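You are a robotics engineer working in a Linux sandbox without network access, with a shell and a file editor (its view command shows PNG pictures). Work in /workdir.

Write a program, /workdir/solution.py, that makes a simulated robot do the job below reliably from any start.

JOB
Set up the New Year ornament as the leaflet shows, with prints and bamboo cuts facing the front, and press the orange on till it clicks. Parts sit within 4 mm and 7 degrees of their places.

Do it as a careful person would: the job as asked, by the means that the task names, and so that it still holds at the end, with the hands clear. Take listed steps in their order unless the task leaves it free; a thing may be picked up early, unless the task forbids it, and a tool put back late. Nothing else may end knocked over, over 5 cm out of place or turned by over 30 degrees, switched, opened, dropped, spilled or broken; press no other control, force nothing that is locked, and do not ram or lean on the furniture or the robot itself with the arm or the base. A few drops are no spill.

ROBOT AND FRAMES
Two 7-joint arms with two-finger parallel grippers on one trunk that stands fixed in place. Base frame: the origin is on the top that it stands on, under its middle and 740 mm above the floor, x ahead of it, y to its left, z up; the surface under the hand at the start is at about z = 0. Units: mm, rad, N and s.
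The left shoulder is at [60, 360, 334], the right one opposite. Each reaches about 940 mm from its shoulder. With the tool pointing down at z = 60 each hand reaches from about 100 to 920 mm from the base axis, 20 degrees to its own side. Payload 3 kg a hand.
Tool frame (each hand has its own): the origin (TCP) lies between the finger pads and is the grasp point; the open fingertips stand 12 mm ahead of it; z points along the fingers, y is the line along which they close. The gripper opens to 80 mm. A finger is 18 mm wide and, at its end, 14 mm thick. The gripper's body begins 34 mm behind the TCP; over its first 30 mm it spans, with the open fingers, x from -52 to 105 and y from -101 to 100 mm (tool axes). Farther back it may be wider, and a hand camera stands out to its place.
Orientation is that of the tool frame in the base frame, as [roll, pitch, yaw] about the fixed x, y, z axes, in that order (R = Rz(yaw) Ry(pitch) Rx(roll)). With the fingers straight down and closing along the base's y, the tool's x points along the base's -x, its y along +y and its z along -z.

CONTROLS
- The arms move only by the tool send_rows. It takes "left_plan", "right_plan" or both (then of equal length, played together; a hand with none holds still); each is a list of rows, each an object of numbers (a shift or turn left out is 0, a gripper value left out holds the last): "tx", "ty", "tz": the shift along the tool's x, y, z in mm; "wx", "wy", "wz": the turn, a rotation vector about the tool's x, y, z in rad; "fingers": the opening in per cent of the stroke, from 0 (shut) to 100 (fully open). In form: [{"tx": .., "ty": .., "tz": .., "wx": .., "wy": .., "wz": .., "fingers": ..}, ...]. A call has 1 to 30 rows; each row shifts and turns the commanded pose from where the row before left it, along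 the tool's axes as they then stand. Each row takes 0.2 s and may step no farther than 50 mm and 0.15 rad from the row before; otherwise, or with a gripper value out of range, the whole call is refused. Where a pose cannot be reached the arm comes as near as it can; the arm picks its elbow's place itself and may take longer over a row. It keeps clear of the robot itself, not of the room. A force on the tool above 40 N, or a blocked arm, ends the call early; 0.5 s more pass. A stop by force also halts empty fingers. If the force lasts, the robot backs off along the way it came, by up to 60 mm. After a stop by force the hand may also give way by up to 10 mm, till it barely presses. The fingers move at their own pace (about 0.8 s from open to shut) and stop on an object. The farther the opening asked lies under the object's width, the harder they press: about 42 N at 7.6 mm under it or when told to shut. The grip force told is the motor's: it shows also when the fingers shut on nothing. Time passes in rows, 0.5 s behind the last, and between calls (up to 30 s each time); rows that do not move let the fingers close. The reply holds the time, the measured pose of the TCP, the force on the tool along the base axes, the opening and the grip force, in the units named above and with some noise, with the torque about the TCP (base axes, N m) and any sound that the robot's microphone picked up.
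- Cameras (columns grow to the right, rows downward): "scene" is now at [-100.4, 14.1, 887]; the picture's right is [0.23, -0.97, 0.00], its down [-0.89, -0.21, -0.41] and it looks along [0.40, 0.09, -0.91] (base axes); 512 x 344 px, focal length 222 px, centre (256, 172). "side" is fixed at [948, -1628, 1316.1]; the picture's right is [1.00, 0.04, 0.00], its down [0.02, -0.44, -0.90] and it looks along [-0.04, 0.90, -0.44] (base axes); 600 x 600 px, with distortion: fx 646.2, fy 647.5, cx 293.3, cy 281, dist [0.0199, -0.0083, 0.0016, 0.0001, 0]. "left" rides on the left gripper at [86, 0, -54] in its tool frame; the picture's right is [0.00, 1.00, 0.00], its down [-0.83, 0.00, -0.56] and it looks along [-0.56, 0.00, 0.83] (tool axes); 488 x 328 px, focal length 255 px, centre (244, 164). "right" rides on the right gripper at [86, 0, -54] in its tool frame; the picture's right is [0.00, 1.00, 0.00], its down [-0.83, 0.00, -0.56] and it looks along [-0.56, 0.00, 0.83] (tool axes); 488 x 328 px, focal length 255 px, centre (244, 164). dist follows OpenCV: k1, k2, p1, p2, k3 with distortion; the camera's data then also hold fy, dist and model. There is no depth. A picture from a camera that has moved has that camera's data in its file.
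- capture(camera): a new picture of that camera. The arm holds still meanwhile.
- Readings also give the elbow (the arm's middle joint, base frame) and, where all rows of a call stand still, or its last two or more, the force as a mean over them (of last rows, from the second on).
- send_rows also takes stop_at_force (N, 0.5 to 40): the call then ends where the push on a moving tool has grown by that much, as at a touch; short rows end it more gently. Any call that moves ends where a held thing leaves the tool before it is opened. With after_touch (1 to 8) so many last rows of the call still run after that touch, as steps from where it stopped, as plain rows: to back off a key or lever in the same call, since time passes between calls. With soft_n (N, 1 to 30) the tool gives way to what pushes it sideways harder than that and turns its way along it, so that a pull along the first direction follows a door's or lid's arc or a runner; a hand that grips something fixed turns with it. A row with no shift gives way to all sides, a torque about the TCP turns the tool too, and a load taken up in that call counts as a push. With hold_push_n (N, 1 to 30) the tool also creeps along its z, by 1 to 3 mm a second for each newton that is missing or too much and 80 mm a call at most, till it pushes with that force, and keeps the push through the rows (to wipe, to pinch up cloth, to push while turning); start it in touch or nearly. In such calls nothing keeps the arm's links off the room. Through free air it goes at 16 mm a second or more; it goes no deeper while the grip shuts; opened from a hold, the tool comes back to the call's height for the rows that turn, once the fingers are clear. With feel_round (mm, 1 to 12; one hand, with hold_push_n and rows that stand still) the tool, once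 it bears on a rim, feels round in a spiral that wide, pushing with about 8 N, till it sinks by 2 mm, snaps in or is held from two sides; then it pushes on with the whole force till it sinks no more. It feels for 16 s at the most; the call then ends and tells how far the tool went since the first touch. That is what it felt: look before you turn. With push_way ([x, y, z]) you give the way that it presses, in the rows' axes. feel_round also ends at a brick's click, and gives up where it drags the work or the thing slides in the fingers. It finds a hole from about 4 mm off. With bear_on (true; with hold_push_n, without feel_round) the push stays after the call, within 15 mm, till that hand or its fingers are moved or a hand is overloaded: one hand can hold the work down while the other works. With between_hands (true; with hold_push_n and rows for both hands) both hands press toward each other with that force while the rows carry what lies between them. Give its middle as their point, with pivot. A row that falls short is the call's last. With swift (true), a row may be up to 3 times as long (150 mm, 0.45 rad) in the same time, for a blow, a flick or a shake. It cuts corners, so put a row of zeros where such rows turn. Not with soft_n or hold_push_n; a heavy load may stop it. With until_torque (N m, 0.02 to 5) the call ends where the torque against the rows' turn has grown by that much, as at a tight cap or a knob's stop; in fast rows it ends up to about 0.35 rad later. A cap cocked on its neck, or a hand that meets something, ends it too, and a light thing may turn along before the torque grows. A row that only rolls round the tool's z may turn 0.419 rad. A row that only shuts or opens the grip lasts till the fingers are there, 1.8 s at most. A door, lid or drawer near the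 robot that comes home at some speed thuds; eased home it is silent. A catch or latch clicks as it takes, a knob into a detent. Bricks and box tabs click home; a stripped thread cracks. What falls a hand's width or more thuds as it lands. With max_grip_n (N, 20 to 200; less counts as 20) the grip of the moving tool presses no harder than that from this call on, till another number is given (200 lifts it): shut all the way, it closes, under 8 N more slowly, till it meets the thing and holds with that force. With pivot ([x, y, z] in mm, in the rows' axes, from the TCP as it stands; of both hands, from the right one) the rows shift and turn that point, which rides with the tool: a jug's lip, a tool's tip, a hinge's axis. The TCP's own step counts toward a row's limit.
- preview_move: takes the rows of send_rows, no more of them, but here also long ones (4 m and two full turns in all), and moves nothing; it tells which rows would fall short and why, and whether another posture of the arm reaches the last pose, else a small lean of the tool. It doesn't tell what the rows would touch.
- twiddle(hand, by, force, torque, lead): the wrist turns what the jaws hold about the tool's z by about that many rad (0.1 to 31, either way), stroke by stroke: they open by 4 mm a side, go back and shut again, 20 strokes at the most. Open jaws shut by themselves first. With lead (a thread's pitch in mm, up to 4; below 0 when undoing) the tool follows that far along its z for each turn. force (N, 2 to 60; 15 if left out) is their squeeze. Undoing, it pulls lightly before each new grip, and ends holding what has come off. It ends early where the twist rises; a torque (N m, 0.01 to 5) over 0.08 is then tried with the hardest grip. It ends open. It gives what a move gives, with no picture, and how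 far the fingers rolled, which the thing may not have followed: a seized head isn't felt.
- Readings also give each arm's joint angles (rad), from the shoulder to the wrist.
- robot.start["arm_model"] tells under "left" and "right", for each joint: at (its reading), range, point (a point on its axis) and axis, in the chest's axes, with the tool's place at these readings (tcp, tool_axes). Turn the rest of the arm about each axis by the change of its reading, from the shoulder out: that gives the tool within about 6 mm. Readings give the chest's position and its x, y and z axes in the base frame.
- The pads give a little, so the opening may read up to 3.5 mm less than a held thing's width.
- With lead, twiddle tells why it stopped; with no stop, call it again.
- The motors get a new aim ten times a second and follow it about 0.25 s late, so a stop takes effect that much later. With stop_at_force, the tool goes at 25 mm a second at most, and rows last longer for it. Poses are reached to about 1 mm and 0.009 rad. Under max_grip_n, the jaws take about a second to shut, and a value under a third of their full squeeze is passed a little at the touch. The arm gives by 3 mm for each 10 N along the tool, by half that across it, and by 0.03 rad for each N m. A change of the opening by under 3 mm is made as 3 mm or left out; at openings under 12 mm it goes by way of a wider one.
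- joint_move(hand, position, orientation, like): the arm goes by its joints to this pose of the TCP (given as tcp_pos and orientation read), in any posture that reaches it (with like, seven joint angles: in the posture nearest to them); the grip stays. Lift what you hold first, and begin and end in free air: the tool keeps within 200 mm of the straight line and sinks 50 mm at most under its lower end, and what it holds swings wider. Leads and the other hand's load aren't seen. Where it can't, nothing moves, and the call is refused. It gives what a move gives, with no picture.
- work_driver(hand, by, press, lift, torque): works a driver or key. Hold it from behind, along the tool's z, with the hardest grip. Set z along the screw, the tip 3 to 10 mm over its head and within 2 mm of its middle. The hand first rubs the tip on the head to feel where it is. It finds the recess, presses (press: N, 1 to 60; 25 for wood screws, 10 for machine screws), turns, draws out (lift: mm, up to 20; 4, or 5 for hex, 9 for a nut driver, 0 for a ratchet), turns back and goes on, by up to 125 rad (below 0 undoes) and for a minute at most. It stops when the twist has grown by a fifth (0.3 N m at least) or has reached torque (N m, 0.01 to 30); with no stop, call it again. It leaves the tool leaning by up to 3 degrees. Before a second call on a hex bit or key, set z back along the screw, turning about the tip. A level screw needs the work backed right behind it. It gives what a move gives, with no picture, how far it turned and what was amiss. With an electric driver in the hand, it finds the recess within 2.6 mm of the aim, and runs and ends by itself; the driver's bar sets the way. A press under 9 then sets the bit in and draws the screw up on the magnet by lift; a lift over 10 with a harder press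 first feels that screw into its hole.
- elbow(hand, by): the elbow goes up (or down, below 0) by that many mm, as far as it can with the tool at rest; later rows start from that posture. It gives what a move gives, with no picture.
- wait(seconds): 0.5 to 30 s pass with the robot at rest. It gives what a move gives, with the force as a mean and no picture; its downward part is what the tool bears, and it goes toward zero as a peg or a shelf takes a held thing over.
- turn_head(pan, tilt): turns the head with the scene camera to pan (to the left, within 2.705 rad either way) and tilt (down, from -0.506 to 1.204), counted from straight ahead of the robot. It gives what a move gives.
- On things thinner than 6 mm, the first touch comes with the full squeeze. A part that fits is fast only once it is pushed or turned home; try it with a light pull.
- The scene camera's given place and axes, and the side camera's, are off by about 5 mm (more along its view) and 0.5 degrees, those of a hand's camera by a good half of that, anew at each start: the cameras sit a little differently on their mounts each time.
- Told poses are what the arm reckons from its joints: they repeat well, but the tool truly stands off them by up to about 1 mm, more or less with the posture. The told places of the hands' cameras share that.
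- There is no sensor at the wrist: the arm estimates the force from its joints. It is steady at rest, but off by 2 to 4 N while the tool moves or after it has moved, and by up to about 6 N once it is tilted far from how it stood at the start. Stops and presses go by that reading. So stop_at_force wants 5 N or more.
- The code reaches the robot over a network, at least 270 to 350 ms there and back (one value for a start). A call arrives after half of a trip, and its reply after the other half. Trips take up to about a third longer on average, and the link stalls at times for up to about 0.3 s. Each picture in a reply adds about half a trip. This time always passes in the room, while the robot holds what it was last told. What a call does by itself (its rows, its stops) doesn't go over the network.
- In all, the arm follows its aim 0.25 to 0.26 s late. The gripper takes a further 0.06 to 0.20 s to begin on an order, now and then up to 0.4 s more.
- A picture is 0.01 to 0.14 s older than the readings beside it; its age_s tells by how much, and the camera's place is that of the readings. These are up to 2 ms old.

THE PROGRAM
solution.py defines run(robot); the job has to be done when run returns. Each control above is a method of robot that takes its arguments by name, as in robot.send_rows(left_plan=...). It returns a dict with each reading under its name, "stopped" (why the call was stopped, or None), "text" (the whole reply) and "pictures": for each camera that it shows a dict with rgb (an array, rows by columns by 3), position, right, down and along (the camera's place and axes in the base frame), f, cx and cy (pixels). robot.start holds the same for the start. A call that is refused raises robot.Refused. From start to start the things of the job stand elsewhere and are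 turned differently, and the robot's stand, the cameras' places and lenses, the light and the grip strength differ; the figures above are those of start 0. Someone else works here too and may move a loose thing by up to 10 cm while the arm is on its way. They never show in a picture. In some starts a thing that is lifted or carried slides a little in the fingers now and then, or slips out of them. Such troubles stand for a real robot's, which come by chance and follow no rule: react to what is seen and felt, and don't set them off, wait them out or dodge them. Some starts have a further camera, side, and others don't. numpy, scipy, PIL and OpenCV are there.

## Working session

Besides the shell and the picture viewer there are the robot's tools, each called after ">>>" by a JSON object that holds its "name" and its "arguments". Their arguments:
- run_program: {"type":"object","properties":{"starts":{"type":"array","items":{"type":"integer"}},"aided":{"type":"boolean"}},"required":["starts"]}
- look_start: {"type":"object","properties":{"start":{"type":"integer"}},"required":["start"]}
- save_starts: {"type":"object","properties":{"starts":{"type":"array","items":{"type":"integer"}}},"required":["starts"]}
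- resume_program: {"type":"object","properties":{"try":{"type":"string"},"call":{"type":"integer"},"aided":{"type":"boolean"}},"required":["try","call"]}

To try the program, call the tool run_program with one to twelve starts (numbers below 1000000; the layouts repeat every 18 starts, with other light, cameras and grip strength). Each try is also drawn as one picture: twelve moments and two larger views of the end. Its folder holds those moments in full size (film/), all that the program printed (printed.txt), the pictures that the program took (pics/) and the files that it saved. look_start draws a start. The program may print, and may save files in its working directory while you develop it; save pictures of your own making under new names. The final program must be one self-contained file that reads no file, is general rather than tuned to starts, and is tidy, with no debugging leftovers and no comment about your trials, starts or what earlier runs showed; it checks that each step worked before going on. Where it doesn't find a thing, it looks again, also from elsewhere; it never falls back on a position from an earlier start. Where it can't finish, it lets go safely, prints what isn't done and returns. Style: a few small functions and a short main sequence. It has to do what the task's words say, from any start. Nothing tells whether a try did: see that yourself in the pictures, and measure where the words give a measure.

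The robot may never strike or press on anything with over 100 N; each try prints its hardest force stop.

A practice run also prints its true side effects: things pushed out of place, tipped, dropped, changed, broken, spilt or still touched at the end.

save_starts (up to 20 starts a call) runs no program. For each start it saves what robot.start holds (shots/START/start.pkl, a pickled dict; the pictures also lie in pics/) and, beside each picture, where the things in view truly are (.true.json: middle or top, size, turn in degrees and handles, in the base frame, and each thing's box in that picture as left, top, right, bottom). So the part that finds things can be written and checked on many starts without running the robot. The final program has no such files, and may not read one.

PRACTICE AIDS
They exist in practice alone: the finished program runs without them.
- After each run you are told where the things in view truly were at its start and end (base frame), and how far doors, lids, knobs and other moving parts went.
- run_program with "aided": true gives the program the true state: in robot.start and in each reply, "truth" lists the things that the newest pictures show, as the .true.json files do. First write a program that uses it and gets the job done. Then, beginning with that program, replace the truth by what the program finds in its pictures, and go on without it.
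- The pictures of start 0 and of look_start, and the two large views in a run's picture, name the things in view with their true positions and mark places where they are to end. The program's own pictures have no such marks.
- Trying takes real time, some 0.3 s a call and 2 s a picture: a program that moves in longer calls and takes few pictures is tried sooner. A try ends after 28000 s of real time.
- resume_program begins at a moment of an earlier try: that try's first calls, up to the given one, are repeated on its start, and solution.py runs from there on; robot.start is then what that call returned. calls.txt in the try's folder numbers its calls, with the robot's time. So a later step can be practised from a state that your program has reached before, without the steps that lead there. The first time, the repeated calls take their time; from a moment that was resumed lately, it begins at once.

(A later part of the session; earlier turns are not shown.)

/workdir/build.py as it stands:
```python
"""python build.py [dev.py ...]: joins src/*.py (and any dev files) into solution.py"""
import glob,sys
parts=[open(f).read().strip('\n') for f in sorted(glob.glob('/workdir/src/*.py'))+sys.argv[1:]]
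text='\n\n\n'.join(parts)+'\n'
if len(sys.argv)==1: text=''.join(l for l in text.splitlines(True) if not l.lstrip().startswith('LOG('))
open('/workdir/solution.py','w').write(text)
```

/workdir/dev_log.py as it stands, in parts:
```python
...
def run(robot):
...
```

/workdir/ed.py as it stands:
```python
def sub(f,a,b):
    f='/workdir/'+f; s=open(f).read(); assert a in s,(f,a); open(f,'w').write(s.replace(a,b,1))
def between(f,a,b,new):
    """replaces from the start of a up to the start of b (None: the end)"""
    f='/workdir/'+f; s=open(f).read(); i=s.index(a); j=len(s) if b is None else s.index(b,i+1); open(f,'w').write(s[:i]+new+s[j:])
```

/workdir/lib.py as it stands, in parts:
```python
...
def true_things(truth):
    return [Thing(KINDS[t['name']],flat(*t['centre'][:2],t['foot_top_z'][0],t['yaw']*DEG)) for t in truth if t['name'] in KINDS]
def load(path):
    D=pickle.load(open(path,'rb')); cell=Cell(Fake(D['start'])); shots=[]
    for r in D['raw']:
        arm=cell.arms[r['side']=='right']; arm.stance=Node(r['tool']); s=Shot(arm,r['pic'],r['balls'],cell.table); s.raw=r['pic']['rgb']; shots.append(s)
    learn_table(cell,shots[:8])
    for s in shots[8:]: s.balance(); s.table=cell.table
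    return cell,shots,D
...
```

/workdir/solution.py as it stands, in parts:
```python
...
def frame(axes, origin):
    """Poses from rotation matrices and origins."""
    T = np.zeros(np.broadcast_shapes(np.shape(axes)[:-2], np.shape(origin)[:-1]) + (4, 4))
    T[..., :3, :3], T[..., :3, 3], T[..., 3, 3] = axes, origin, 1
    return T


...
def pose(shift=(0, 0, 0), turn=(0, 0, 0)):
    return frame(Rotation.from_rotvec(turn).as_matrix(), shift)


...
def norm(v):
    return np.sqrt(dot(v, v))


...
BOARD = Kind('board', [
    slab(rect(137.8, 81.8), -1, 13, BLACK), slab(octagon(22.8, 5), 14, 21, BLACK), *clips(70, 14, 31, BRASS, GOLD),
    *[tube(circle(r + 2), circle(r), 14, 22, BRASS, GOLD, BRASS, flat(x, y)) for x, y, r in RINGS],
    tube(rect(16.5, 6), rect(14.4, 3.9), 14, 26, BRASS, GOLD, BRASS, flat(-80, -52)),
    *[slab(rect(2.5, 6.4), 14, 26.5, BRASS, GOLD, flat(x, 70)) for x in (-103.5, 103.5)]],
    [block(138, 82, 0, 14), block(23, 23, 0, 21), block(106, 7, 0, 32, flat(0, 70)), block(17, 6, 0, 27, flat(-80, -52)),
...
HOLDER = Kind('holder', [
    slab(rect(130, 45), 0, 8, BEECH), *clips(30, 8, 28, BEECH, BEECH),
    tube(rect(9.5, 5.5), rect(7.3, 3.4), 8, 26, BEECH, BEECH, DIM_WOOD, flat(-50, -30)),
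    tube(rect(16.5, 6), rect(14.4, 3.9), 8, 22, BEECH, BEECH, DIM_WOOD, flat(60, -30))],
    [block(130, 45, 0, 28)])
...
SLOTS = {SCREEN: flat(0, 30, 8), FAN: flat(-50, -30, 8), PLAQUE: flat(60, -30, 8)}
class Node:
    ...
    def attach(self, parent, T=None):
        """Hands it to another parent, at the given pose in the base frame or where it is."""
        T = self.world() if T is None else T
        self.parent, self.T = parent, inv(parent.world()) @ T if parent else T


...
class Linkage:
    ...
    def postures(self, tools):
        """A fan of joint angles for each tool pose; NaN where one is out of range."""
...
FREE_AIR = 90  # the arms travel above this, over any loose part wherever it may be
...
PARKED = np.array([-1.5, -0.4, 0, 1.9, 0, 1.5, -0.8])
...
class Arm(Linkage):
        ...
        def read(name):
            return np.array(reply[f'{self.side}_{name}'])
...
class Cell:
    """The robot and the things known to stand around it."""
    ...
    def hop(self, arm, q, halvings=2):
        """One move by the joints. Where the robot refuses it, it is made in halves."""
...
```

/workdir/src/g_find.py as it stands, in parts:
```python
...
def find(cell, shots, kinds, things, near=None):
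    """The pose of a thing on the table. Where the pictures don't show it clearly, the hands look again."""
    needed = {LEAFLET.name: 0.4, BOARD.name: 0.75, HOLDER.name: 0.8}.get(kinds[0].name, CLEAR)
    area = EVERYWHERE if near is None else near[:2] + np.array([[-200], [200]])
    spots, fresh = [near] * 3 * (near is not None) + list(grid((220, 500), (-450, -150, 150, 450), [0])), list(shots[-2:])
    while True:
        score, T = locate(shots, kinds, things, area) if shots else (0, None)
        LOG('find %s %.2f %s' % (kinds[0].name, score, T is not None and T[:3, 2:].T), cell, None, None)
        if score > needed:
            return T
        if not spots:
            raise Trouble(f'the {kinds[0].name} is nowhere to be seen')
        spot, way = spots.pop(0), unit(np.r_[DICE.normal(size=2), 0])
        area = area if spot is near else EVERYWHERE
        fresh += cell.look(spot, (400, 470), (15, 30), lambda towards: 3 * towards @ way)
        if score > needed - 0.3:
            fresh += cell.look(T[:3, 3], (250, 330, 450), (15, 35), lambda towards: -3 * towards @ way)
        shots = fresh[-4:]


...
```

View /workdir/pics/leaf.png

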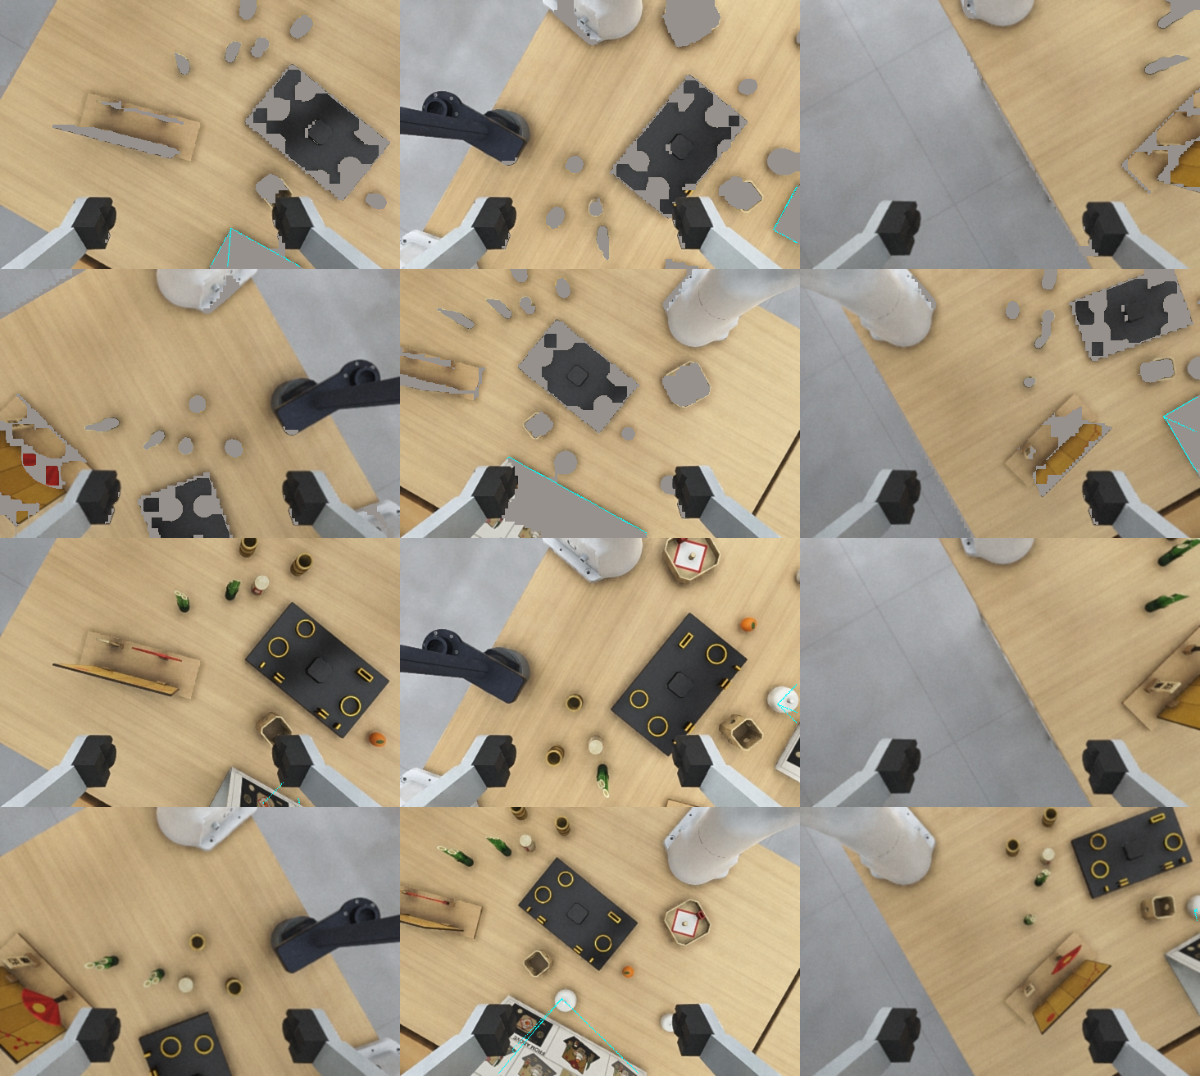

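```bash
cd /workdir && python - <<'EOF'
from ed import *
sub('src/g_find.py','LEAFLET.name: 0.4','LEAFLET.name: 0.6')
EOF
python build.py dev_log.py; python -c "
import ast;ast.parse(open('/workdir/solution.py').read())"; cat > t34.py <<'EOF'
"""a mock robot that follows orders exactly, with vision replaced by the truth: tests the logic and the planner"""
from lib import *
import traceback
LAY=pickle.load(open('layouts.pkl','rb'))
class Mock:
    class Refused(Exception): pass
    def __init__(s,start):
        s.start=start; s.r={k:v for k,v in start.items()}; s.r['stopped']=None; s.n=0
    def tool(s,side): return frame(Rotation.from_euler('xyz',s.r[side+'_orientation']).as_matrix(),s.r[side+'_tcp_pos'])
    def set(s,side,T,q):
        s.r[side+'_orientation']=Rotation.from_matrix(T[:3,:3]).as_euler('xyz'); s.r[side+'_tcp_pos']=T[:3,3]; s.r[side+'_joint angles']=q
    def wait(s,**k): return s.r
    def joint_move(s,hand,position,orientation,like):
        s.n+=1; s.set(hand,frame(Rotation.from_euler('xyz',orientation).as_matrix(),position),np.array(like)); return s.r
    def send_rows(s,**k):
        side='left' if 'left_plan' in k else 'right'; T=s.tool(side); arm=s.cell.arms[side=='right']; q=np.array(s.r[side+'_joint angles']); s.n+=1
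        for row in k[side+'_plan']:
            if 'tx' in row:
                T=T@pose([row[a] for a in('tx','ty','tz')],[row[a] for a in('wx','wy','wz')]); Q=arm.postures(T); d=np.nan_to_num(norm(Q-q),nan=9)
                if d.min()<1: q=Q[d.argmin()]
                else: print('   jump',side,T[:3,3])
            if 'fingers' in row: s.r[side+'_gripper_width']=row['fingers']*.8 or s.width
        s.r['heard']='snap' if 'hold_push_n' in k else ''
        s.set(side,T,q); return s.r
def LOG(what,cell,t,shots,seat=None):
    if any(w in what for w in('TROUBLE','aside','shift')) or VERBOSE and 'gripped' in what: print('  ',t and t.name,what,flush=True)
S.LOG=LOG; VERBOSE='-v' in sys.argv
class NoShot:
    def __init__(s,arm): s.arm=arm; s.T=arm.tool@arm.mount.T
    def camera(s): return s.T
S.Cell.shoot=lambda self,*arms:[NoShot(a) for a in arms]
S.fit=lambda *a,**k:None; S.seen=S.measure=S.settle=lambda *a:1; S.support=lambda *a:(1,1); S.watch=lambda *a:[]
_seize=S.seize
def seize(cell,pick,force): cell.robot.width=pick.width; _seize(cell,pick,force)
S.seize=seize
for n in [int(a) for a in sys.argv[1:] if a[0]!='-']:
    robot=Mock(pickle.load(open(f'shots/{n}/start.pkl','rb'))); t0=time.time()
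    def survey(cell):
        robot.cell=cell; cell.things=true_things(LAY[n%18]); cell.floor=FREE_AIR
        cell.board,cell.holder=[[t for t in cell.things if t.kind is k][0] for k in(BOARD,HOLDER)]
        for t in cell.things:
            if t.kind in SLOTS: t.attach(cell.holder)
        for a in cell.arms: cell.hop(a,PARKED)
    S.survey=survey; print('layout',n,flush=True)
    try: S.run(robot)
    except Exception: traceback.print_exc()
    print('   %d moves, %.0f s'%(robot.n,time.time()-t0),flush=True)
EOF
export OMP_NUM_THREADS=1 OPENBLAS_NUM_THREADS=1; (timeout 500 python t34.py 2 5 > o1.txt 2>&1 &) ; timeout 500 python t34.py 4 9 -v; cat o1.txt
```

```text
layout 4
   foot gripped right 54.0 of 54.0 pitch 0 cost 6
   screen gripped right 4.0 of 4.0 pitch 10 cost 5
   tray gripped right 3.0 of 3.0 pitch 0 cost 12
Trying another view, as the left arm has no clear way.
   large mochi gripped right 58.0 of 58.0 pitch -10 cost 9
   fan gripped right 3.0 of 3.0 pitch 10 cost 4
   small mochi gripped right 46.0 of 46.0 pitch -20 cost 9
   orange gripped right 30.0 of 30.0 pitch -10 cost 9
   tub gripped right 34.0 of 34.0 pitch -30 cost 7
   tub gripped left 34.0 of 34.0 pitch -20 cost 6
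   bamboo gripped left 19.5 of 19.5 pitch 50 cost 10
   bamboo gripped left 19.6 of 19.6 pitch 40 cost 8
   barrel gripped left 32.0 of 32.0 pitch 0 cost 9
Trying another view, as the right arm has no clear way.
   plaque gripped right 26.0 of 26.0 pitch -20 cost 9
   jump right [ 533.04 -387.    171.99]
   365 moves, 40 s
layout 9
   foot gripped right 54.0 of 54.0 pitch 0 cost 6
   screen gripped right 4.0 of 4.0 pitch 10 cost 5
   tray gripped left 3.0 of 3.0 pitch 50 cost 19
   None TROUBLE the left arm has no clear way
Trying again, as the left arm has no clear way.
   large mochi gripped right 58.0 of 58.0 pitch 0 cost 8
   fan gripped right 3.0 of 3.0 pitch 10 cost 3
   small mochi gripped right 46.0 of 46.0 pitch -20 cost 8
   orange gripped right 30.0 of 30.0 pitch -10 cost 9
   tub gripped right 34.0 of 34.0 pitch -20 cost 6
   tub gripped right 34.0 of 34.0 pitch -20 cost 7
   bamboo gripped right 20.3 of 20.3 pitch 50 cost 8
   bamboo gripped left 19.5 of 19.5 pitch 50 cost 7
   barrel gripped left 32.0 of 32.0 pitch 30 cost 7
   plaque gripped right 26.0 of 26.0 pitch -20 cost 8
   351 moves, 34 s
layout 2
   None TROUBLE the right arm has no clear way
Trying again, as the right arm has no clear way.
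   378 moves, 36 s
layout 5
```

```bash
cd /workdir && export OMP_NUM_THREADS=1 OPENBLAS_NUM_THREADS=1; cat o1.txt; (nohup python t34.py 0 1 3 6 7 8 10 > o1.txt 2>&1 &) ; (nohup python t34.py 11 12 13 14 15 16 17 > o2.txt 2>&1 &)
```

```text
layout 2
   None TROUBLE the right arm has no clear way
Trying again, as the right arm has no clear way.
   378 moves, 36 s
layout 5
Trying another view, as the right arm has no clear way.
Trying another view, as the left arm has no clear way.
   barrel aside to [400. 240.]
```

>>> {"name": "run_program", "arguments": {"starts": [1,4,6,8,9,10,13,15,16,17], "aided": true}}

```text
start 1: the program ran to its end; ended at 2060 s after 1010 calls; force stops 0; side effects: none; picture: runs/021_start1/film.png
truly, at the start (base frame, mm): lacquer board middle [345.0, 164.0, 16.0], turned -99.0 degrees; offering stand foot middle [505.0, 140.0, 22.0], turned -22.0 degrees; offering tray middle [225.0, 422.0, 15.0], turned 59.0 degrees; large mochi middle [559.0, 248.0, 17.0], turned 92.0 degrees; small mochi middle [474.0, 515.0, 15.0], turned 101.0 degrees; straw tub middle [166.0, 18.0, 17.0], turned -146.0 degrees; bamboo bundle middle [294.0, -84.0, 50.0], turned -80.0 degrees; straw tub middle [187.0, -103.0, 17.0], turned -59.0 degrees; bamboo bundle middle [368.0, -160.0, 50.0], turned -124.0 degrees; sake barrel middle [251.0, -38.0, 18.0], turned 94.0 degrees; gold screen middle [559.0, -174.0, 71.0], turned -75.0 degrees; red fan middle [488.0, -142.0, 61.0], turned -75.0 degrees; greeting plaque middle [517.0, -248.0, 41.0], turned -75.0 degrees; toy orange middle [412.0, 354.0, 12.0], turned -52.0 degrees; leaflet middle [718.0, 320.0, 133.0], turned -89.0 degrees; ornament holder middle [530.0, -182.0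, 14.0], turned -75.0 degrees
truly, at the end (base frame, mm): lacquer board middle [345.0, 164.0, 16.0], turned -99.0 degrees; offering stand foot middle [345.0, 165.0, 36.0], turned -9.0 degrees; offering tray middle [346.0, 165.0, 65.0], turned -99.0 degrees; large mochi middle [342.0, 166.0, 79.0], turned 123.0 degrees; small mochi middle [343.0, 167.0, 102.0], turned -108.0 degrees; straw tub middle [379.0, 260.0, 31.0], turned -106.0 degrees; bamboo bundle middle [379.0, 259.0, 69.0], turned -100.0 degrees; straw tub middle [347.0, 62.0, 31.0], turned -159.0 degrees; bamboo bundle middle [347.0, 61.0, 69.0], turned -99.0 degrees; sake barrel middle [283.0, 93.0, 32.0], turned -96.0 degrees; gold screen middle [414.0, 152.0, 77.0], turned -99.0 degrees; red fan middle [383.0, 159.0, 115.0], turned -99.0 degrees; greeting plaque middle [517.0, -248.0, 41.0], turned -75.0 degrees; toy orange middle [343.0, 167.0, 121.0], turned -109.0 degrees
Trying again, as the plaque is not where it was.
Trying again, as the holder is nowhere to be seen.
Trying again, as the holder is nowhere to be seen.
Trying again, as no hand has room for the plaque.
Trying again, as no hand has room for the plaque.
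Trying again, as no hand has room for the plaque.
Trying again, as no hand has room for the plaque.
Trying again, as no hand has room for the plaque.
Trying again, as no hand has room for the plaque.
Not done, as no hand has room for the plaque: plaque

start 4: the program ran to its end; ended at 1533 s after 802 calls; force stops 0; side effects: none; picture: runs/021_start4/film.png
truly, at the start (base frame, mm): lacquer board middle [353.0, 9.0, 16.0], turned -87.0 degrees; offering stand foot middle [507.0, 78.0, 22.0], turned -170.0 degrees; offering tray middle [195.0, 221.0, 15.0], turned 91.0 degrees; large mochi middle [373.0, 398.0, 17.0], turned 150.0 degrees; small mochi middle [192.0, 66.0, 15.0], turned -141.0 degrees; straw tub middle [164.0, -22.0, 17.0], turned -158.0 degrees; bamboo bundle middle [330.0, -242.0, 50.0], turned -43.0 degrees; straw tub middle [233.0, -364.0, 17.0], turned 155.0 degrees; bamboo bundle middle [446.0, -254.0, 50.0], turned -94.0 degrees; sake barrel middle [392.0, -361.0, 18.0], turned -64.0 degrees; gold screen middle [579.0, -316.0, 71.0], turned -78.0 degrees; red fan middle [510.0, -280.0, 61.0], turned -78.0 degrees; greeting plaque middle [533.0, -387.0, 41.0], turned -78.0 degrees; leaflet middle [672.0, 174.0, 133.0], turned -87.0 degrees; ornament holder middle [550.0, -322.0, 14.0], turned -78.0 degrees
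truly, at the end (base frame, mm): lacquer board middle [353.0, 9.0, 16.0], turned -87.0 degrees; offering stand foot middle [353.0, 9.0, 36.0], turned -87.0 degrees; offering tray middle [353.0, 9.0, 65.0], turned -87.0 degrees; large mochi middle [348.0, 9.0, 79.0], turned 53.0 degrees; small mochi middle [349.0, 9.0, 102.0], turned -28.0 degrees; straw tub middle [366.0, 110.0, 31.0], turned -106.0 degrees; bamboo bundle middle [376.0, -90.0, 69.0], turned -87.0 degrees; straw tub middle [376.0, -90.0, 31.0], turned 13.0 degrees; bamboo bundle middle [366.0, 110.0, 69.0], turned -88.0 degrees; sake barrel middle [307.0, -74.0, 32.0], turned -85.0 degrees; gold screen middle [423.0, 12.0, 77.0], turned -87.0 degrees; red fan middle [391.0, 12.0, 115.0], turned -87.0 degrees; greeting plaque middle [296.0, 86.0, 47.0], turned -87.0 degrees; toy orange middle [349.0, 9.0, 121.0], turned -172.0 degrees
Trying another view, as the left arm has no clear way.
Trying again, as joint_move was refused: it found no way there; nothing moved.
Trying another view, as the left arm has no clear way.
Trying another view, as the left arm has no clear way.
Trying another view, as the left arm has no clear way.

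start 6: the program ran to its end; ended at 3582 s after 1682 calls; force stops 0; side effects: none; picture: runs/021_start6/film.png
truly, at the start (base frame, mm): lacquer board middle [377.0, 174.0, 16.0], turned -86.0 degrees; offering stand foot middle [506.0, 522.0, 22.0], turned -122.0 degrees; offering tray middle [331.0, 576.0, 15.0], turned 15.0 degrees; large mochi middle [532.0, 59.0, 17.0], turned -12.0 degrees; small mochi middle [441.0, 656.0, 15.0], turned -106.0 degrees; straw tub middle [150.0, 169.0, 17.0], turned 74.0 degrees; bamboo bundle middle [279.0, -7.0, 50.0], turned -77.0 degrees; straw tub middle [214.0, 248.0, 17.0], turned 172.0 degrees; bamboo bundle middle [274.0, -56.0, 50.0], turned -151.0 degrees; sake barrel middle [540.0, -135.0, 18.0], turned 100.0 degrees; gold screen middle [469.0, -139.0, 71.0], turned -92.0 degrees; red fan middle [411.0, -86.0, 61.0], turned -92.0 degrees; greeting plaque middle [406.0, -196.0, 41.0], turned -92.0 degrees; toy orange middle [516.0, 340.0, 12.0], turned 47.0 degrees; leaflet middle [711.0, 379.0, 133.0], turned -92.0 degrees; ornament holder middle [439.0, -137.0, 14.0], turned -92.0 degrees
truly, at the end (base frame, mm): lacquer board middle [377.0, 174.0, 16.0], turned -86.0 degrees; offering stand foot middle [378.0, 175.0, 36.0], turned -176.0 degrees; offering tray middle [378.0, 175.0, 65.0], turned -86.0 degrees; large mochi middle [372.0, 174.0, 79.0], turned 19.0 degrees; small mochi middle [372.0, 174.0, 102.0], turned 44.0 degrees; straw tub middle [402.0, 76.0, 31.0], turned -52.0 degrees; bamboo bundle middle [389.0, 275.0, 69.0], turned -88.0 degrees; straw tub middle [388.0, 275.0, 31.0], turned -79.0 degrees; bamboo bundle middle [402.0, 77.0, 69.0], turned -90.0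 degrees; sake barrel middle [333.0, 90.0, 32.0], turned -85.0 degrees; gold screen middle [447.0, 179.0, 77.0], turned -86.0 degrees; red fan middle [418.0, 178.0, 115.0], turned -86.0 degrees; greeting plaque middle [406.0, -196.0, 41.0], turned -92.0 degrees; toy orange middle [372.0, 174.0, 121.0], turned -123.0 degrees
Trying again, as the leaflet is nowhere to be seen.
Trying another view, as the right arm has no clear way.
Trying again, as the plaque is not where it was.
Trying again, as the holder is nowhere to be seen.
Trying again, as the holder is nowhere to be seen.
Trying again, as the holder is nowhere to be seen.
Trying another view, as the right arm has no clear way.
Trying again, as the holder is nowhere to be seen.
Trying again, as the holder is nowhere to be seen.
Trying again, as the holder is nowhere to be seen.
Trying again, as the holder is nowhere to be seen.
Trying again, as the holder is nowhere to be seen.
Not done, as the holder is nowhere to be seen: plaque

start 8: the program ran to its end; ended at 2578 s after 1095 calls; force stops 0; side effects: none; picture: runs/021_start8/film.png
truly, at the start (base frame, mm): lacquer board middle [306.0, 51.0, 16.0], turned -175.0 degrees; offering stand foot middle [247.0, 282.0, 22.0], turned -77.0 degrees; offering tray middle [233.0, 450.0, 15.0], turned 72.0 degrees; large mochi middle [419.0, 381.0, 17.0], turned -88.0 degrees; small mochi middle [406.0, 240.0, 15.0], turned 172.0 degrees; straw tub middle [322.0, 195.0, 17.0], turned -66.0 degrees; bamboo bundle middle [286.0, -131.0, 50.0], turned -37.0 degrees; straw tub middle [192.0, -111.0, 17.0], turned -106.0 degrees; bamboo bundle middle [337.0, -188.0, 50.0], turned -141.0 degrees; sake barrel middle [323.0, -356.0, 18.0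], turned 28.0 degrees; gold screen middle [545.0, -225.0, 71.0], turned -113.0 degrees; red fan middle [510.0, -155.0, 61.0], turned -113.0 degrees; toy orange middle [445.0, 482.0, 12.0], turned -157.0 degrees; leaflet middle [687.0, 192.0, 133.0], turned -96.0 degrees; ornament holder middle [518.0, -213.0, 14.0], turned -113.0 degrees
truly, at the end (base frame, mm): lacquer board middle [306.0, 51.0, 16.0], turned -175.0 degrees; offering stand foot middle [306.0, 52.0, 36.0], turned -175.0 degrees; offering tray middle [233.0, 450.0, 15.0], turned 72.0 degrees; large mochi middle [419.0, 381.0, 17.0], turned -88.0 degrees; small mochi middle [406.0, 240.0, 15.0], turned 172.0 degrees; straw tub middle [322.0, 195.0, 17.0], turned -66.0 degrees; bamboo bundle middle [287.0, -138.0, 50.0], turned -41.0 degrees; straw tub middle [190.0, -110.0, 17.0], turned -107.0 degrees; bamboo bundle middle [337.0, -188.0, 50.0], turned -141.0 degrees; sake barrel middle [323.0, -356.0, 18.0], turned 28.0 degrees; gold screen middle [302.0, -63.0, 22.0], turned -173.0 degrees; toy orange middle [445.0, 482.0, 12.0], turned -157.0 degrees
Trying again, as the screen does not go into its place.
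Trying again, as the screen is not where it was.
Trying again, as the screen is nowhere to be seen.
Trying another view, as the left arm has no clear way.
Trying another view, as the left arm has no clear way.
Trying another view, as the left arm has no clear way.
Trying another view, as the left arm has no clear way.
Trying again, as the screen is nowhere to be seen.
Trying again, as the screen is nowhere to be seen.
Trying again, as the screen is nowhere to be seen.
Trying again, as the screen is nowhere to be seen.
Trying again, as the screen is nowhere to be seen.
Trying again, as the screen is nowhere to be seen.
Trying another view, as the left arm has no clear way.
Not done, as the screen is nowhere to be seen: screen, tray, large mochi, fan, small mochi, orange, tub, tub, bamboo, bamboo, barrel, plaque

start 9: the program ran to its end; ended at 1504 s after 778 calls; force stops 0; side effects: none; picture: runs/021_start9/film.png
truly, at the start (base frame, mm): lacquer board middle [372.0, 83.0, 16.0], turned -95.0 degrees; offering stand foot middle [409.0, 307.0, 22.0], turned 36.0 degrees; offering tray middle [294.0, 426.0, 15.0], turned -108.0 degrees; large mochi middle [177.0, 218.0, 17.0], turned 171.0 degrees; small mochi middle [520.0, 81.0, 15.0], turned -13.0 degrees; straw tub middle [543.0, -4.0, 17.0], turned 116.0 degrees; bamboo bundle middle [405.0, -104.0, 50.0], turned -94.0 degrees; straw tub middle [157.0, 40.0, 17.0], turned 147.0 degrees; bamboo bundle middle [398.0, -237.0, 50.0], turned -141.0 degrees; sake barrel middle [353.0, -120.0, 18.0], turned -119.0 degrees; gold screen middle [585.0, -219.0, 71.0], turned -79.0 degrees; red fan middle [517.0, -181.0, 61.0], turned -79.0 degrees; greeting plaque middle [538.0, -290.0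, 41.0], turned -79.0 degrees; toy orange middle [538.0, 243.0, 12.0], turned 75.0 degrees; leaflet middle [688.0, 298.0, 133.0], turned -90.0 degrees; ornament holder middle [556.0, -225.0, 14.0], turned -79.0 degrees
truly, at the end (base frame, mm): lacquer board middle [372.0, 83.0, 16.0], turned -95.0 degrees; offering stand foot middle [372.0, 83.0, 36.0], turned -5.0 degrees; offering tray middle [373.0, 84.0, 65.0], turned -95.0 degrees; large mochi middle [368.0, 85.0, 79.0], turned 36.0 degrees; small mochi middle [368.0, 86.0, 102.0], turned -180.0 degrees; straw tub middle [400.0, 180.0, 31.0], turned -165.0 degrees; bamboo bundle middle [381.0, -18.0, 69.0], turned -95.0 degrees; straw tub middle [381.0, -18.0, 31.0], turned 15.0 degrees; bamboo bundle middle [400.0, 180.0, 69.0], turned -94.0 degrees; sake barrel middle [314.0, 7.0, 32.0], turned -93.0 degrees; gold screen middle [442.0, 76.0, 77.0], turned -95.0 degrees; red fan middle [411.0, 81.0, 115.0], turned -96.0 degrees; greeting plaque middle [328.0, 168.0, 47.0], turned -96.0 degrees; toy orange middle [368.0, 86.0, 121.0], turned 58.0 degrees
Trying again, as the left arm has no clear way.

start 10: the program ran to its end; ended at 1439 s after 773 calls; force stops 0; side effects: none; picture: runs/021_start10/film.png
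truly, at the start (base frame, mm): lacquer board middle [358.0, 68.0, 16.0], turned -19.0 degrees; offering stand foot middle [353.0, 278.0, 22.0], turned 171.0 degrees; offering tray middle [191.0, 521.0, 15.0], turned 166.0 degrees; large mochi middle [256.0, 257.0, 17.0], turned 129.0 degrees; small mochi middle [515.0, 283.0, 15.0], turned 34.0 degrees; straw tub middle [115.0, -174.0, 17.0], turned -88.0 degrees; bamboo bundle middle [329.0, -115.0, 50.0], turned -100.0 degrees; straw tub middle [201.0, -214.0, 17.0], turned 130.0 degrees; bamboo bundle middle [307.0, -180.0, 50.0], turned -163.0 degrees; sake barrel middle [575.0, -216.0, 18.0], turned 107.0 degrees; gold screen middle [482.0, -252.0, 71.0], turned -86.0 degrees; red fan middle [419.0, -206.0, 61.0], turned -86.0 degrees; greeting plaque middle [426.0, -316.0, 41.0], turned -86.0 degrees; toy orange middle [442.0, 400.0, 12.0], turned -79.0 degrees; leaflet middle [683.0, 308.0, 133.0], turned -90.0 degrees; ornament holder middle [452.0, -254.0, 14.0], turned -86.0 degrees
truly, at the end (base frame, mm): lacquer board middle [358.0, 68.0, 16.0], turned -19.0 degrees; offering stand foot middle [357.0, 69.0, 36.0], turned 161.0 degrees; offering tray middle [357.0, 69.0, 65.0], turned -19.0 degrees; large mochi middle [355.0, 65.0, 79.0], turned 159.0 degrees; small mochi middle [356.0, 65.0, 102.0], turned 96.0 degrees; straw tub middle [458.0, 53.0, 31.0], turned -158.0 degrees; bamboo bundle middle [269.0, 118.0, 69.0], turned -18.0 degrees; straw tub middle [269.0, 119.0, 31.0], turned -46.0 degrees; bamboo bundle middle [458.0, 52.0, 69.0], turned -20.0 degrees; sake barrel middle [417.0, -5.0, 32.0], turned -18.0 degrees; gold screen middle [381.0, 134.0, 77.0], turned -19.0 degrees; red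 fan middle [369.0, 105.0, 115.0], turned -19.0 degrees; greeting plaque middle [266.0, 46.0, 47.0], turned -19.0 degrees; toy orange middle [356.0, 65.0, 121.0], turned 150.0 degrees
Trying again, as the large mochi is not where it was.

start 13: the program ran to its end; ended at 966 s after 461 calls; force stops 2, the hardest at 68 N; side effects: none; picture: runs/021_start13/film.png
truly, at the start (base frame, mm): lacquer board middle [349.0, 154.0, 16.0], turned -88.0 degrees; offering stand foot middle [480.0, 382.0, 22.0], turned -123.0 degrees; offering tray middle [346.0, 543.0, 15.0], turned -61.0 degrees; large mochi middle [528.0, 262.0, 17.0], turned -5.0 degrees; small mochi middle [486.0, 90.0, 15.0], turned -59.0 degrees; straw tub middle [182.0, 177.0, 17.0], turned -46.0 degrees; bamboo bundle middle [254.0, -123.0, 50.0], turned -95.0 degrees; straw tub middle [198.0, 88.0, 17.0], turned -59.0 degrees; bamboo bundle middle [300.0, -118.0, 50.0], turned -160.0 degrees; sake barrel middle [599.0, -148.0, 18.0], turned 61.0 degrees; gold screen middle [472.0, -177.0, 71.0], turned -92.0 degrees; red fan middle [415.0, -124.0, 61.0], turned -92.0 degrees; greeting plaque middle [410.0, -234.0, 41.0], turned -92.0 degrees; leaflet middle [697.0, 305.0, 133.0], turned -92.0 degrees; ornament holder middle [442.0, -175.0, 14.0], turned -92.0 degrees
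truly, at the end (base frame, mm): lacquer board middle [343.0, 154.0, 16.0], turned -85.0 degrees; offering stand foot middle [343.0, 154.0, 36.0], turned -175.0 degrees; offering tray middle [343.0, 154.0, 66.0], turned -86.0 degrees; large mochi middle [306.0, 426.0, 17.0], turned 35.0 degrees; small mochi middle [486.0, 90.0, 15.0], turned -59.0 degrees; straw tub middle [182.0, 177.0, 17.0], turned -46.0 degrees; bamboo bundle middle [254.0, -123.0, 50.0], turned -95.0 degrees; straw tub middle [198.0, 88.0, 17.0], turned -59.0 degrees; bamboo bundle middle [300.0, -118.0, 50.0], turned -160.0 degrees; sake barrel middle [599.0, -148.0, 18.0], turned 61.0 degrees; gold screen middle [413.0, 160.0, 77.0], turned -85.0 degrees; red fan middle [416.0, -124.0, 61.0], turned -93.0 degrees; greeting plaque middle [410.0, -234.0, 41.0], turned -93.0 degrees; toy orange middle [342.0, 467.0, 12.0], turned -133.0 degrees; leaflet middle [587.0, 466.0, 133.0], turned -87.0 degrees
Trying again, as the leaflet is nowhere to be seen.
Trying again, as the right arm was stopped (right hand): the force on the tool passed its limit at 68 N (the readings are from after the stop); the commanded pose is now the measured one.
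Trying again, as the left arm has no clear way.
Trying again, as the right arm was stopped (right hand): the force on the tool passed its limit at 47 N (the readings are from after the stop); the commanded pose is now the measured one.
Trying again, as the large mochi is not where it was.
Trying again, as the large mochi is not where it was.
Trying again, as the left arm has no clear way.
Trying again, as the left arm has no clear way.
Trying again, as the left arm has no clear way.
Trying again, as the left arm has no clear way.
Trying again, as the left arm has no clear way.
Trying again, as the left arm has no clear way.
Not done, as the left arm has no clear way: large mochi, fan, small mochi, orange, tub, tub, bamboo, bamboo, barrel, plaque
Trying again, as the left arm has no clear way.
Trying again, as the left arm has no clear way.
Trying again, as the left arm has no clear way.
The hands are not parked, as the left arm has no clear way.

start 15: the program ran to its end; ended at 1523 s after 837 calls; force stops 0; side effects: none; picture: runs/021_start15/film.png
truly, at the start (base frame, mm): lacquer board middle [320.0, 130.0, 16.0], turned -90.0 degrees; offering stand foot middle [259.0, 329.0, 22.0], turned -177.0 degrees; offering tray middle [307.0, 603.0, 15.0], turned 138.0 degrees; large mochi middle [466.0, 192.0, 17.0], turned -35.0 degrees; small mochi middle [463.0, 580.0, 15.0], turned -173.0 degrees; straw tub middle [230.0, -271.0, 17.0], turned 6.0 degrees; bamboo bundle middle [331.0, -82.0, 50.0], turned -88.0 degrees; straw tub middle [186.0, 132.0, 17.0], turned -46.0 degrees; bamboo bundle middle [397.0, -155.0, 50.0], turned -97.0 degrees; sake barrel middle [185.0, -11.0, 18.0], turned -171.0 degrees; gold screen middle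 [503.0, -168.0, 71.0], turned -91.0 degrees; red fan middle [444.0, -117.0, 61.0], turned -91.0 degrees; greeting plaque middle [442.0, -227.0, 41.0], turned -91.0 degrees; toy orange middle [381.0, 342.0, 12.0], turned -165.0 degrees; leaflet middle [634.0, 353.0, 133.0], turned -86.0 degrees; ornament holder middle [473.0, -167.0, 14.0], turned -91.0 degrees
truly, at the end (base frame, mm): lacquer board middle [320.0, 130.0, 16.0], turned -90.0 degrees; offering stand foot middle [320.0, 130.0, 36.0], turned 90.0 degrees; offering tray middle [320.0, 131.0, 65.0], turned -90.0 degrees; large mochi middle [316.0, 132.0, 79.0], turned 144.0 degrees; small mochi middle [316.0, 132.0, 102.0], turned -56.0 degrees; straw tub middle [338.0, 30.0, 31.0], turned -107.0 degrees; bamboo bundle middle [338.0, 30.0, 69.0], turned -90.0 degrees; straw tub middle [338.0, 230.0, 31.0], turned -143.0 degrees; bamboo bundle middle [338.0, 231.0, 69.0], turned -90.0 degrees; sake barrel middle [270.0, 50.0, 32.0], turned -89.0 degrees; gold screen middle [390.0, 130.0, 77.0], turned -90.0 degrees; red fan middle [359.0, 131.0, 115.0], turned -90.0 degrees; greeting plaque middle [268.0, 210.0, 47.0], turned -89.0 degrees; toy orange middle [316.0, 132.0, 121.0], turned -164.0 degrees
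Trying again, as joint_move was refused: it found no way there; nothing moved.
Trying again, as joint_move was refused: it found no way there; nothing moved.
Trying again, as the orange is not where it was.

start 16: the program ran to its end; ended at 3354 s after 1520 calls; force stops 0; side effects: none; picture: runs/021_start16/film.png
truly, at the start (base frame, mm): lacquer board middle [414.0, 126.0, 16.0], turned 173.0 degrees; offering stand foot middle [282.0, 330.0, 22.0], turned -95.0 degrees; offering tray middle [207.0, 505.0, 15.0], turned 9.0 degrees; large mochi middle [391.0, 474.0, 17.0], turned -127.0 degrees; small mochi middle [155.0, 203.0, 15.0], turned 17.0 degrees; straw tub middle [261.0, -156.0, 17.0], turned 159.0 degrees; bamboo bundle middle [278.0, -7.0, 50.0], turned -66.0 degrees; straw tub middle [228.0, 186.0, 17.0], turned -143.0 degrees; bamboo bundle middle [300.0, -64.0, 50.0], turned -138.0 degrees; sake barrel middle [196.0, -37.0, 18.0], turned -100.0 degrees; gold screen middle [493.0, -176.0, 71.0], turned -102.0 degrees; red fan middle [445.0, -114.0, 61.0], turned -102.0 degrees; greeting plaque middle [422.0, -222.0, 41.0], turned -102.0 degrees; ornament holder middle [464.0, -170.0, 14.0], turned -102.0 degrees; leaflet middle [695.0, 370.0, 133.0], turned -83.0 degrees
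truly, at the end (base frame, mm): lacquer board middle [414.0, 126.0, 16.0], turned 173.0 degrees; offering stand foot middle [414.0, 126.0, 36.0], turned -7.0 degrees; offering tray middle [415.0, 126.0, 65.0], turned 173.0 degrees; large mochi middle [416.0, 130.0, 79.0], turned -113.0 degrees; small mochi middle [416.0, 129.0, 102.0], turned 124.0 degrees; straw tub middle [313.0, 119.0, 31.0], turned -87.0 degrees; bamboo bundle middle [511.0, 96.0, 69.0], turned 172.0 degrees; straw tub middle [511.0, 96.0, 31.0], turned -49.0 degrees; bamboo bundle middle [313.0, 120.0, 69.0], turned 173.0 degrees; sake barrel middle [341.0, 185.0, 32.0], turned 169.0 degrees; gold screen middle [406.0, 56.0, 77.0], turned 173.0 degrees; red fan middle [411.0, 85.0, 115.0], turned 173.0 degrees; greeting plaque middle [422.0, -222.0, 41.0], turned -102.0 degrees; toy orange middle [416.0, 129.0, 121.0], turned 25.0 degrees
Trying again, as the tray is not where it was.
Trying again, as joint_move was refused: it found no way there; nothing moved.
Trying again, as the plaque is not where it was.
Trying another view, as the right arm has no clear way.
Trying another view, as the right arm has no clear way.
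Trying another view, as the right arm has no clear way.
Trying another view, as the right arm has no clear way.
Trying another view, as the right arm has no clear way.
Trying again, as the holder is nowhere to be seen.
Trying again, as the holder is nowhere to be seen.
Trying again, as the holder is nowhere to be seen.
Trying another view, as the right arm has no clear way.
Trying another view, as the right arm has no clear way.
Trying again, as the holder is nowhere to be seen.
Trying another view, as the left arm has no clear way.
Trying another view, as the left arm has no clear way.
Trying again, as the holder is nowhere to be seen.
Trying again, as the holder is nowhere to be seen.
Trying again, as the holder is nowhere to be seen.
Trying another view, as the right arm has no clear way.
Trying again, as the holder is nowhere to be seen.
Trying another view, as the right arm has no clear way.
Trying another view, as the right arm has no clear way.
Trying another view, as the right arm has no clear way.
Trying another view, as the right arm has no clear way.
Trying another view, as the right arm has no clear way.
Trying another view, as the right arm has no clear way.
Trying another view, as the right arm has no clear way.
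Trying another view, as the right arm has no clear way.
Trying another view, as the right arm has no clear way.
Trying another view, as the right arm has no clear way.
Trying another view, as the right arm has no clear way.
Trying another view, as the right arm has no clear way.
Not done, as the holder is nowhere to be seen: plaque

start 17: the program ran to its end; ended at 3444 s after 1566 calls; force stops 0; side effects: none; picture: runs/021_start17/film.png
truly, at the start (base frame, mm): lacquer board middle [353.0, 12.0, 16.0], turned -94.0 degrees; offering stand foot middle [540.0, -51.0, 22.0], turned -125.0 degrees; offering tray middle [501.0, 324.0, 15.0], turned 105.0 degrees; large mochi middle [139.0, 168.0, 17.0], turned -64.0 degrees; small mochi middle [521.0, 53.0, 15.0], turned -51.0 degrees; straw tub middle [273.0, -323.0, 17.0], turned -2.0 degrees; bamboo bundle middle [244.0, -257.0, 50.0], turned -41.0 degrees; straw tub middle [231.0, -416.0, 17.0], turned 146.0 degrees; bamboo bundle middle [414.0, -345.0, 50.0], turned -103.0 degrees; sake barrel middle [151.0, 24.0, 18.0], turned 114.0 degrees; gold screen middle [565.0, -241.0, 71.0], turned -80.0 degrees; red fan middle [497.0, -202.0, 61.0], turned -80.0 degrees; greeting plaque middle [516.0, -310.0, 41.0], turned -80.0 degrees; leaflet middle [710.0, 145.0, 133.0], turned -93.0 degrees; ornament holder middle [535.0, -246.0, 14.0], turned -80.0 degrees
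truly, at the end (base frame, mm): lacquer board middle [353.0, 12.0, 16.0], turned -94.0 degrees; offering stand foot middle [352.0, 13.0, 36.0], turned 176.0 degrees; offering tray middle [353.0, 13.0, 65.0], turned -94.0 degrees; large mochi middle [348.0, 13.0, 79.0], turned 170.0 degrees; small mochi middle [349.0, 13.0, 102.0], turned 71.0 degrees; straw tub middle [378.0, 111.0, 31.0], turned 101.0 degrees; bamboo bundle middle [365.0, -89.0, 69.0], turned -94.0 degrees; straw tub middle [364.0, -89.0, 31.0], turned 15.0 degrees; bamboo bundle middle [378.0, 110.0, 69.0], turned -94.0 degrees; sake barrel middle [296.0, -64.0, 32.0], turned -93.0 degrees; gold screen middle [422.0, 8.0, 77.0], turned -94.0 degrees; red fan middle [390.0, 10.0, 115.0], turned -94.0 degrees; greeting plaque middle [515.0, -310.0, 41.0], turned -80.0 degrees
Trying again, as the right arm has no clear way.
Trying again, as joint_move was refused: it found no way there; nothing moved.
Trying another view, as joint_move was refused: it found no way there; nothing moved.
Trying again, as the plaque is not where it was.
Trying another view, as the right arm has no clear way.
Trying again, as the holder is nowhere to be seen.
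Trying again, as the holder is nowhere to be seen.
Trying again, as the holder is nowhere to be seen.
Trying again, as the holder is nowhere to be seen.
Trying another view, as the right arm has no clear way.
Trying another view, as the left arm has no clear way.
Trying another view, as the right arm has no clear way.
Trying another view, as the right arm has no clear way.
Trying again, as the holder is nowhere to be seen.
Trying again, as the holder is nowhere to be seen.
Trying another view, as the right arm has no clear way.
Trying another view, as the right arm has no clear way.
Trying again, as the holder is nowhere to be seen.
Trying again, as the holder is nowhere to be seen.
Trying another view, as the left arm has no clear way.
Trying another view, as the left arm has no clear way.
Trying another view, as the left arm has no clear way.
Trying another view, as the left arm has no clear way.
Trying another view, as the left arm has no clear way.
Trying another view, as the left arm has no clear way.
Trying another view, as the left arm has no clear way.
Trying another view, as the left arm has no clear way.
Trying another view, as the left arm has no clear way.
Trying another view, as the left arm has no clear way.
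Trying another view, as the left arm has no clear way.
Trying another view, as the left arm has no clear way.
Trying another view, as the left arm has no clear way.
Not done, as the holder is nowhere to be seen: plaque
```

```bash
cd /workdir && cat o1.txt o2.txt | grep -v "^Trying" | uniq -c | cut -c1-110; grep -h "find leaflet" runs/021_*/log.txt | cut -c1-60 | head -70 | awk '{printf "%s ",$3}'; echo; grep -H "survey leaflet" runs/021*/log.txt | cut -c1-140; grep -n "find leaflet\|TROUBLE" runs/021_start13/log.txt | cut -c1-150 | head -30
```

```text
      1 layout 0
     10    None TROUBLE no hand has room for the tub
      1 Not done, as no hand has room for the tub: tub, bamboo, bamboo, barrel, plaque
      1    226 moves, 52 s
      1 layout 1
      1    None TROUBLE the left arm has no clear way
      1    jump right [ 516.99 -247.99  172.01]
      1    363 moves, 51 s
      1 layout 3
      1    None TROUBLE the left arm has no clear way
     10    None TROUBLE no hand has room for the tub
      1 Not done, as no hand has room for the tub: tub, bamboo, bamboo, barrel, plaque
      1    231 moves, 174 s
      1 layout 6
      1    None TROUBLE the left arm has no clear way
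      1    370 moves, 214 s
      1 layout 7
      1    None TROUBLE the right arm has no clear way
     10    None TROUBLE no hand has room for the tub
      1 Not done, as no hand has room for the tub: tub, tub, bamboo, bamboo, barrel, plaque
      1    200 moves, 126 s
      1 layout 8
      1    jump left [207.95  24.38  72.06]
      1    372 moves, 62 s
      1 layout 10
      1    367 moves, 43 s
      1 layout 11
      3    None TROUBLE the hand has no room to set the tray there
      7    None TROUBLE there is no free spot for the tray
      1 Not done, as there is no free spot for the tray: tray, large mochi, fan, small mochi, orange, tub, tub
      4    None TROUBLE there is no free spot for the tray
      1 The hands are not parked, as there is no free spot for the tray.
      1    73 moves, 19 s
      1 layout 12
      1    tub aside to [360. 160.]
      1    None TROUBLE the hand has no room to set the tub there
      9    None TROUBLE there is no free spot for the tub
      1 Not done, as there is no free spot for the tub: tub, tub, bamboo, bamboo, barrel, plaque
      4    None TROUBLE there is no free spot for the tub
      1 The hands are not parked, as there is no free spot for the tub.
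      1    222 moves, 47 s
      1 layout 13
      2    None TROUBLE the left arm has no clear way
      1    378 moves, 143 s
      1 layout 14
      1    None TROUBLE the right arm has no clear way
      1    bamboo aside to [240.  80.]
      1    None TROUBLE the hand has no room to set the bamboo there
      9    None TROUBLE there is no free spot for the bamboo
      1 Not done, as there is no free spot for the bamboo: tub, bamboo, bamboo, barrel, plaque
      4    None TROUBLE there is no free spot for the bamboo
      1 The hands are not parked, as there is no free spot for the bamboo.
      1    240 moves, 163 s
      1 layout 15
      4    None TROUBLE the left arm has no clear way
      1 The hands are not parked, as the left arm has no clear way.
      1    352 moves, 149 s
      1 layout 16
      1    None TROUBLE the left arm has no clear way
      1    385 moves, 96 s
      1 layout 17
      1    369 moves, 68 s
0.39 0.25 0.18 0.26 0.57 0.68 0.61 0.46 0.25 0.41 0.55 0.54 0.44 0.49 0.49 0.28 0.58 0.72 0.52 0.44 0.38 0.40 0.64 0.39 0.33 0.17 0.21 0.34 0.76 0.79 0.52 0.41 0.34 0.36 0.65 0.34 0.38 0.25 0.24 0.57 0.48 0.28 0.30 0.46 0.36 0.37 0.26 0.25 0.74 0.61 0.52 0.43 0.49 0.44 0.68 
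runs/021_start1/log.txt:  1 c128 t435 survey leaflet [701.6 304.6  -0. ] -92 err [-16.4 -15.4  -1.5] yaw -3 tilt 0/0
runs/021_start10/log.txt:  1 c88 t283 survey leaflet [674.9 347.6   0. ] -104 err [-8.1 39.6 -1.4] yaw -14 tilt 0/0
runs/021_start13/log.txt:  1 c244 t601 survey leaflet [648.5 601.6   0. ] -85 err [-48.5 296.6  -1.4] yaw 7 tilt 0/0
runs/021_start15/log.txt:  1 c139 t432 survey leaflet [634.1 353.8   0. ] -86 err [ 0.1  0.8 -1.4] yaw 0 tilt 0/0
runs/021_start16/log.txt:  1 c126 t377 survey leaflet [695.4 369.8   0. ] -84 err [ 0.4 -0.2 -1.4] yaw -1 tilt 0/0
runs/021_start17/log.txt:  1 c86 t242 survey leaflet [710.3 144.9   0. ] -93 err [ 0.3 -0.1 -1.4] yaw 0 tilt 0/0
runs/021_start4/log.txt:  1 c144 t459 survey leaflet [687.9 168.5   0. ] -94 err [15.9 -5.5 -1.4] yaw -7 tilt 0/0
runs/021_start6/log.txt:  1 c245 t578 survey leaflet [700.3 378.3  -0. ] -95 err [-10.7  -0.7  -1.5] yaw -3 tilt 0/0
runs/021_start8/log.txt:  1 c89 t269 survey leaflet [687.3 191.7   0. ] -96 err [ 0.3 -0.3 -1.4] yaw -0 tilt 0/0
runs/021_start9/log.txt:  1 c145 t461 survey leaflet [690.2 296.5   0. ] -90 err [ 2.2 -1.5 -1.4] yaw -0 tilt 0/0
5:        find leaflet 0.46 [[  0.    0.    1. ]
7:        find leaflet 0.25 [[  0.    0.    1. ]
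9:        find leaflet 0.41 [[  0.    0.    1. ]
11:        find leaflet 0.55 [[  0.   -0.    1. ]
13:        find leaflet 0.54 [[  0.   0.   1.]
15:        find leaflet 0.44 [[  0.    0.    1. ]
17:        find leaflet 0.49 [[  0.   -0.    1. ]
19:        find leaflet 0.49 [[ -0.   -0.    1. ]
21:        find leaflet 0.28 [[  0.    0.    1. ]
23:        TROUBLE the leaflet is nowhere to be seen c134
28:        find leaflet 0.58 [[  0.    0.    1. ]
30:        find leaflet 0.72 [[  0.    0.    1. ]
69:        TROUBLE the right arm was stopped (right hand): the force on the tool passed its limit at 68 N (the readings are from after the stop); the 
106:        TROUBLE the left arm has no clear way c366
120:        TROUBLE the right arm was stopped (right hand): the force on the tool passed its limit at 47 N (the readings are from after the stop); the
122:        TROUBLE the large mochi is not where it was c409
127:        TROUBLE the large mochi is not where it was c430
133:        TROUBLE the left arm has no clear way c461
134:        TROUBLE the left arm has no clear way c461
135:        TROUBLE the left arm has no clear way c461
136:        TROUBLE the left arm has no clear way c461
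137:        TROUBLE the left arm has no clear way c461
138:        TROUBLE the left arm has no clear way c461
139:        TROUBLE the left arm has no clear way c461
140:        TROUBLE the left arm has no clear way c461
141:        TROUBLE the left arm has no clear way c461
142:        TROUBLE the left arm has no clear way c461
143:        TROUBLE the left arm has no clear way c461
```

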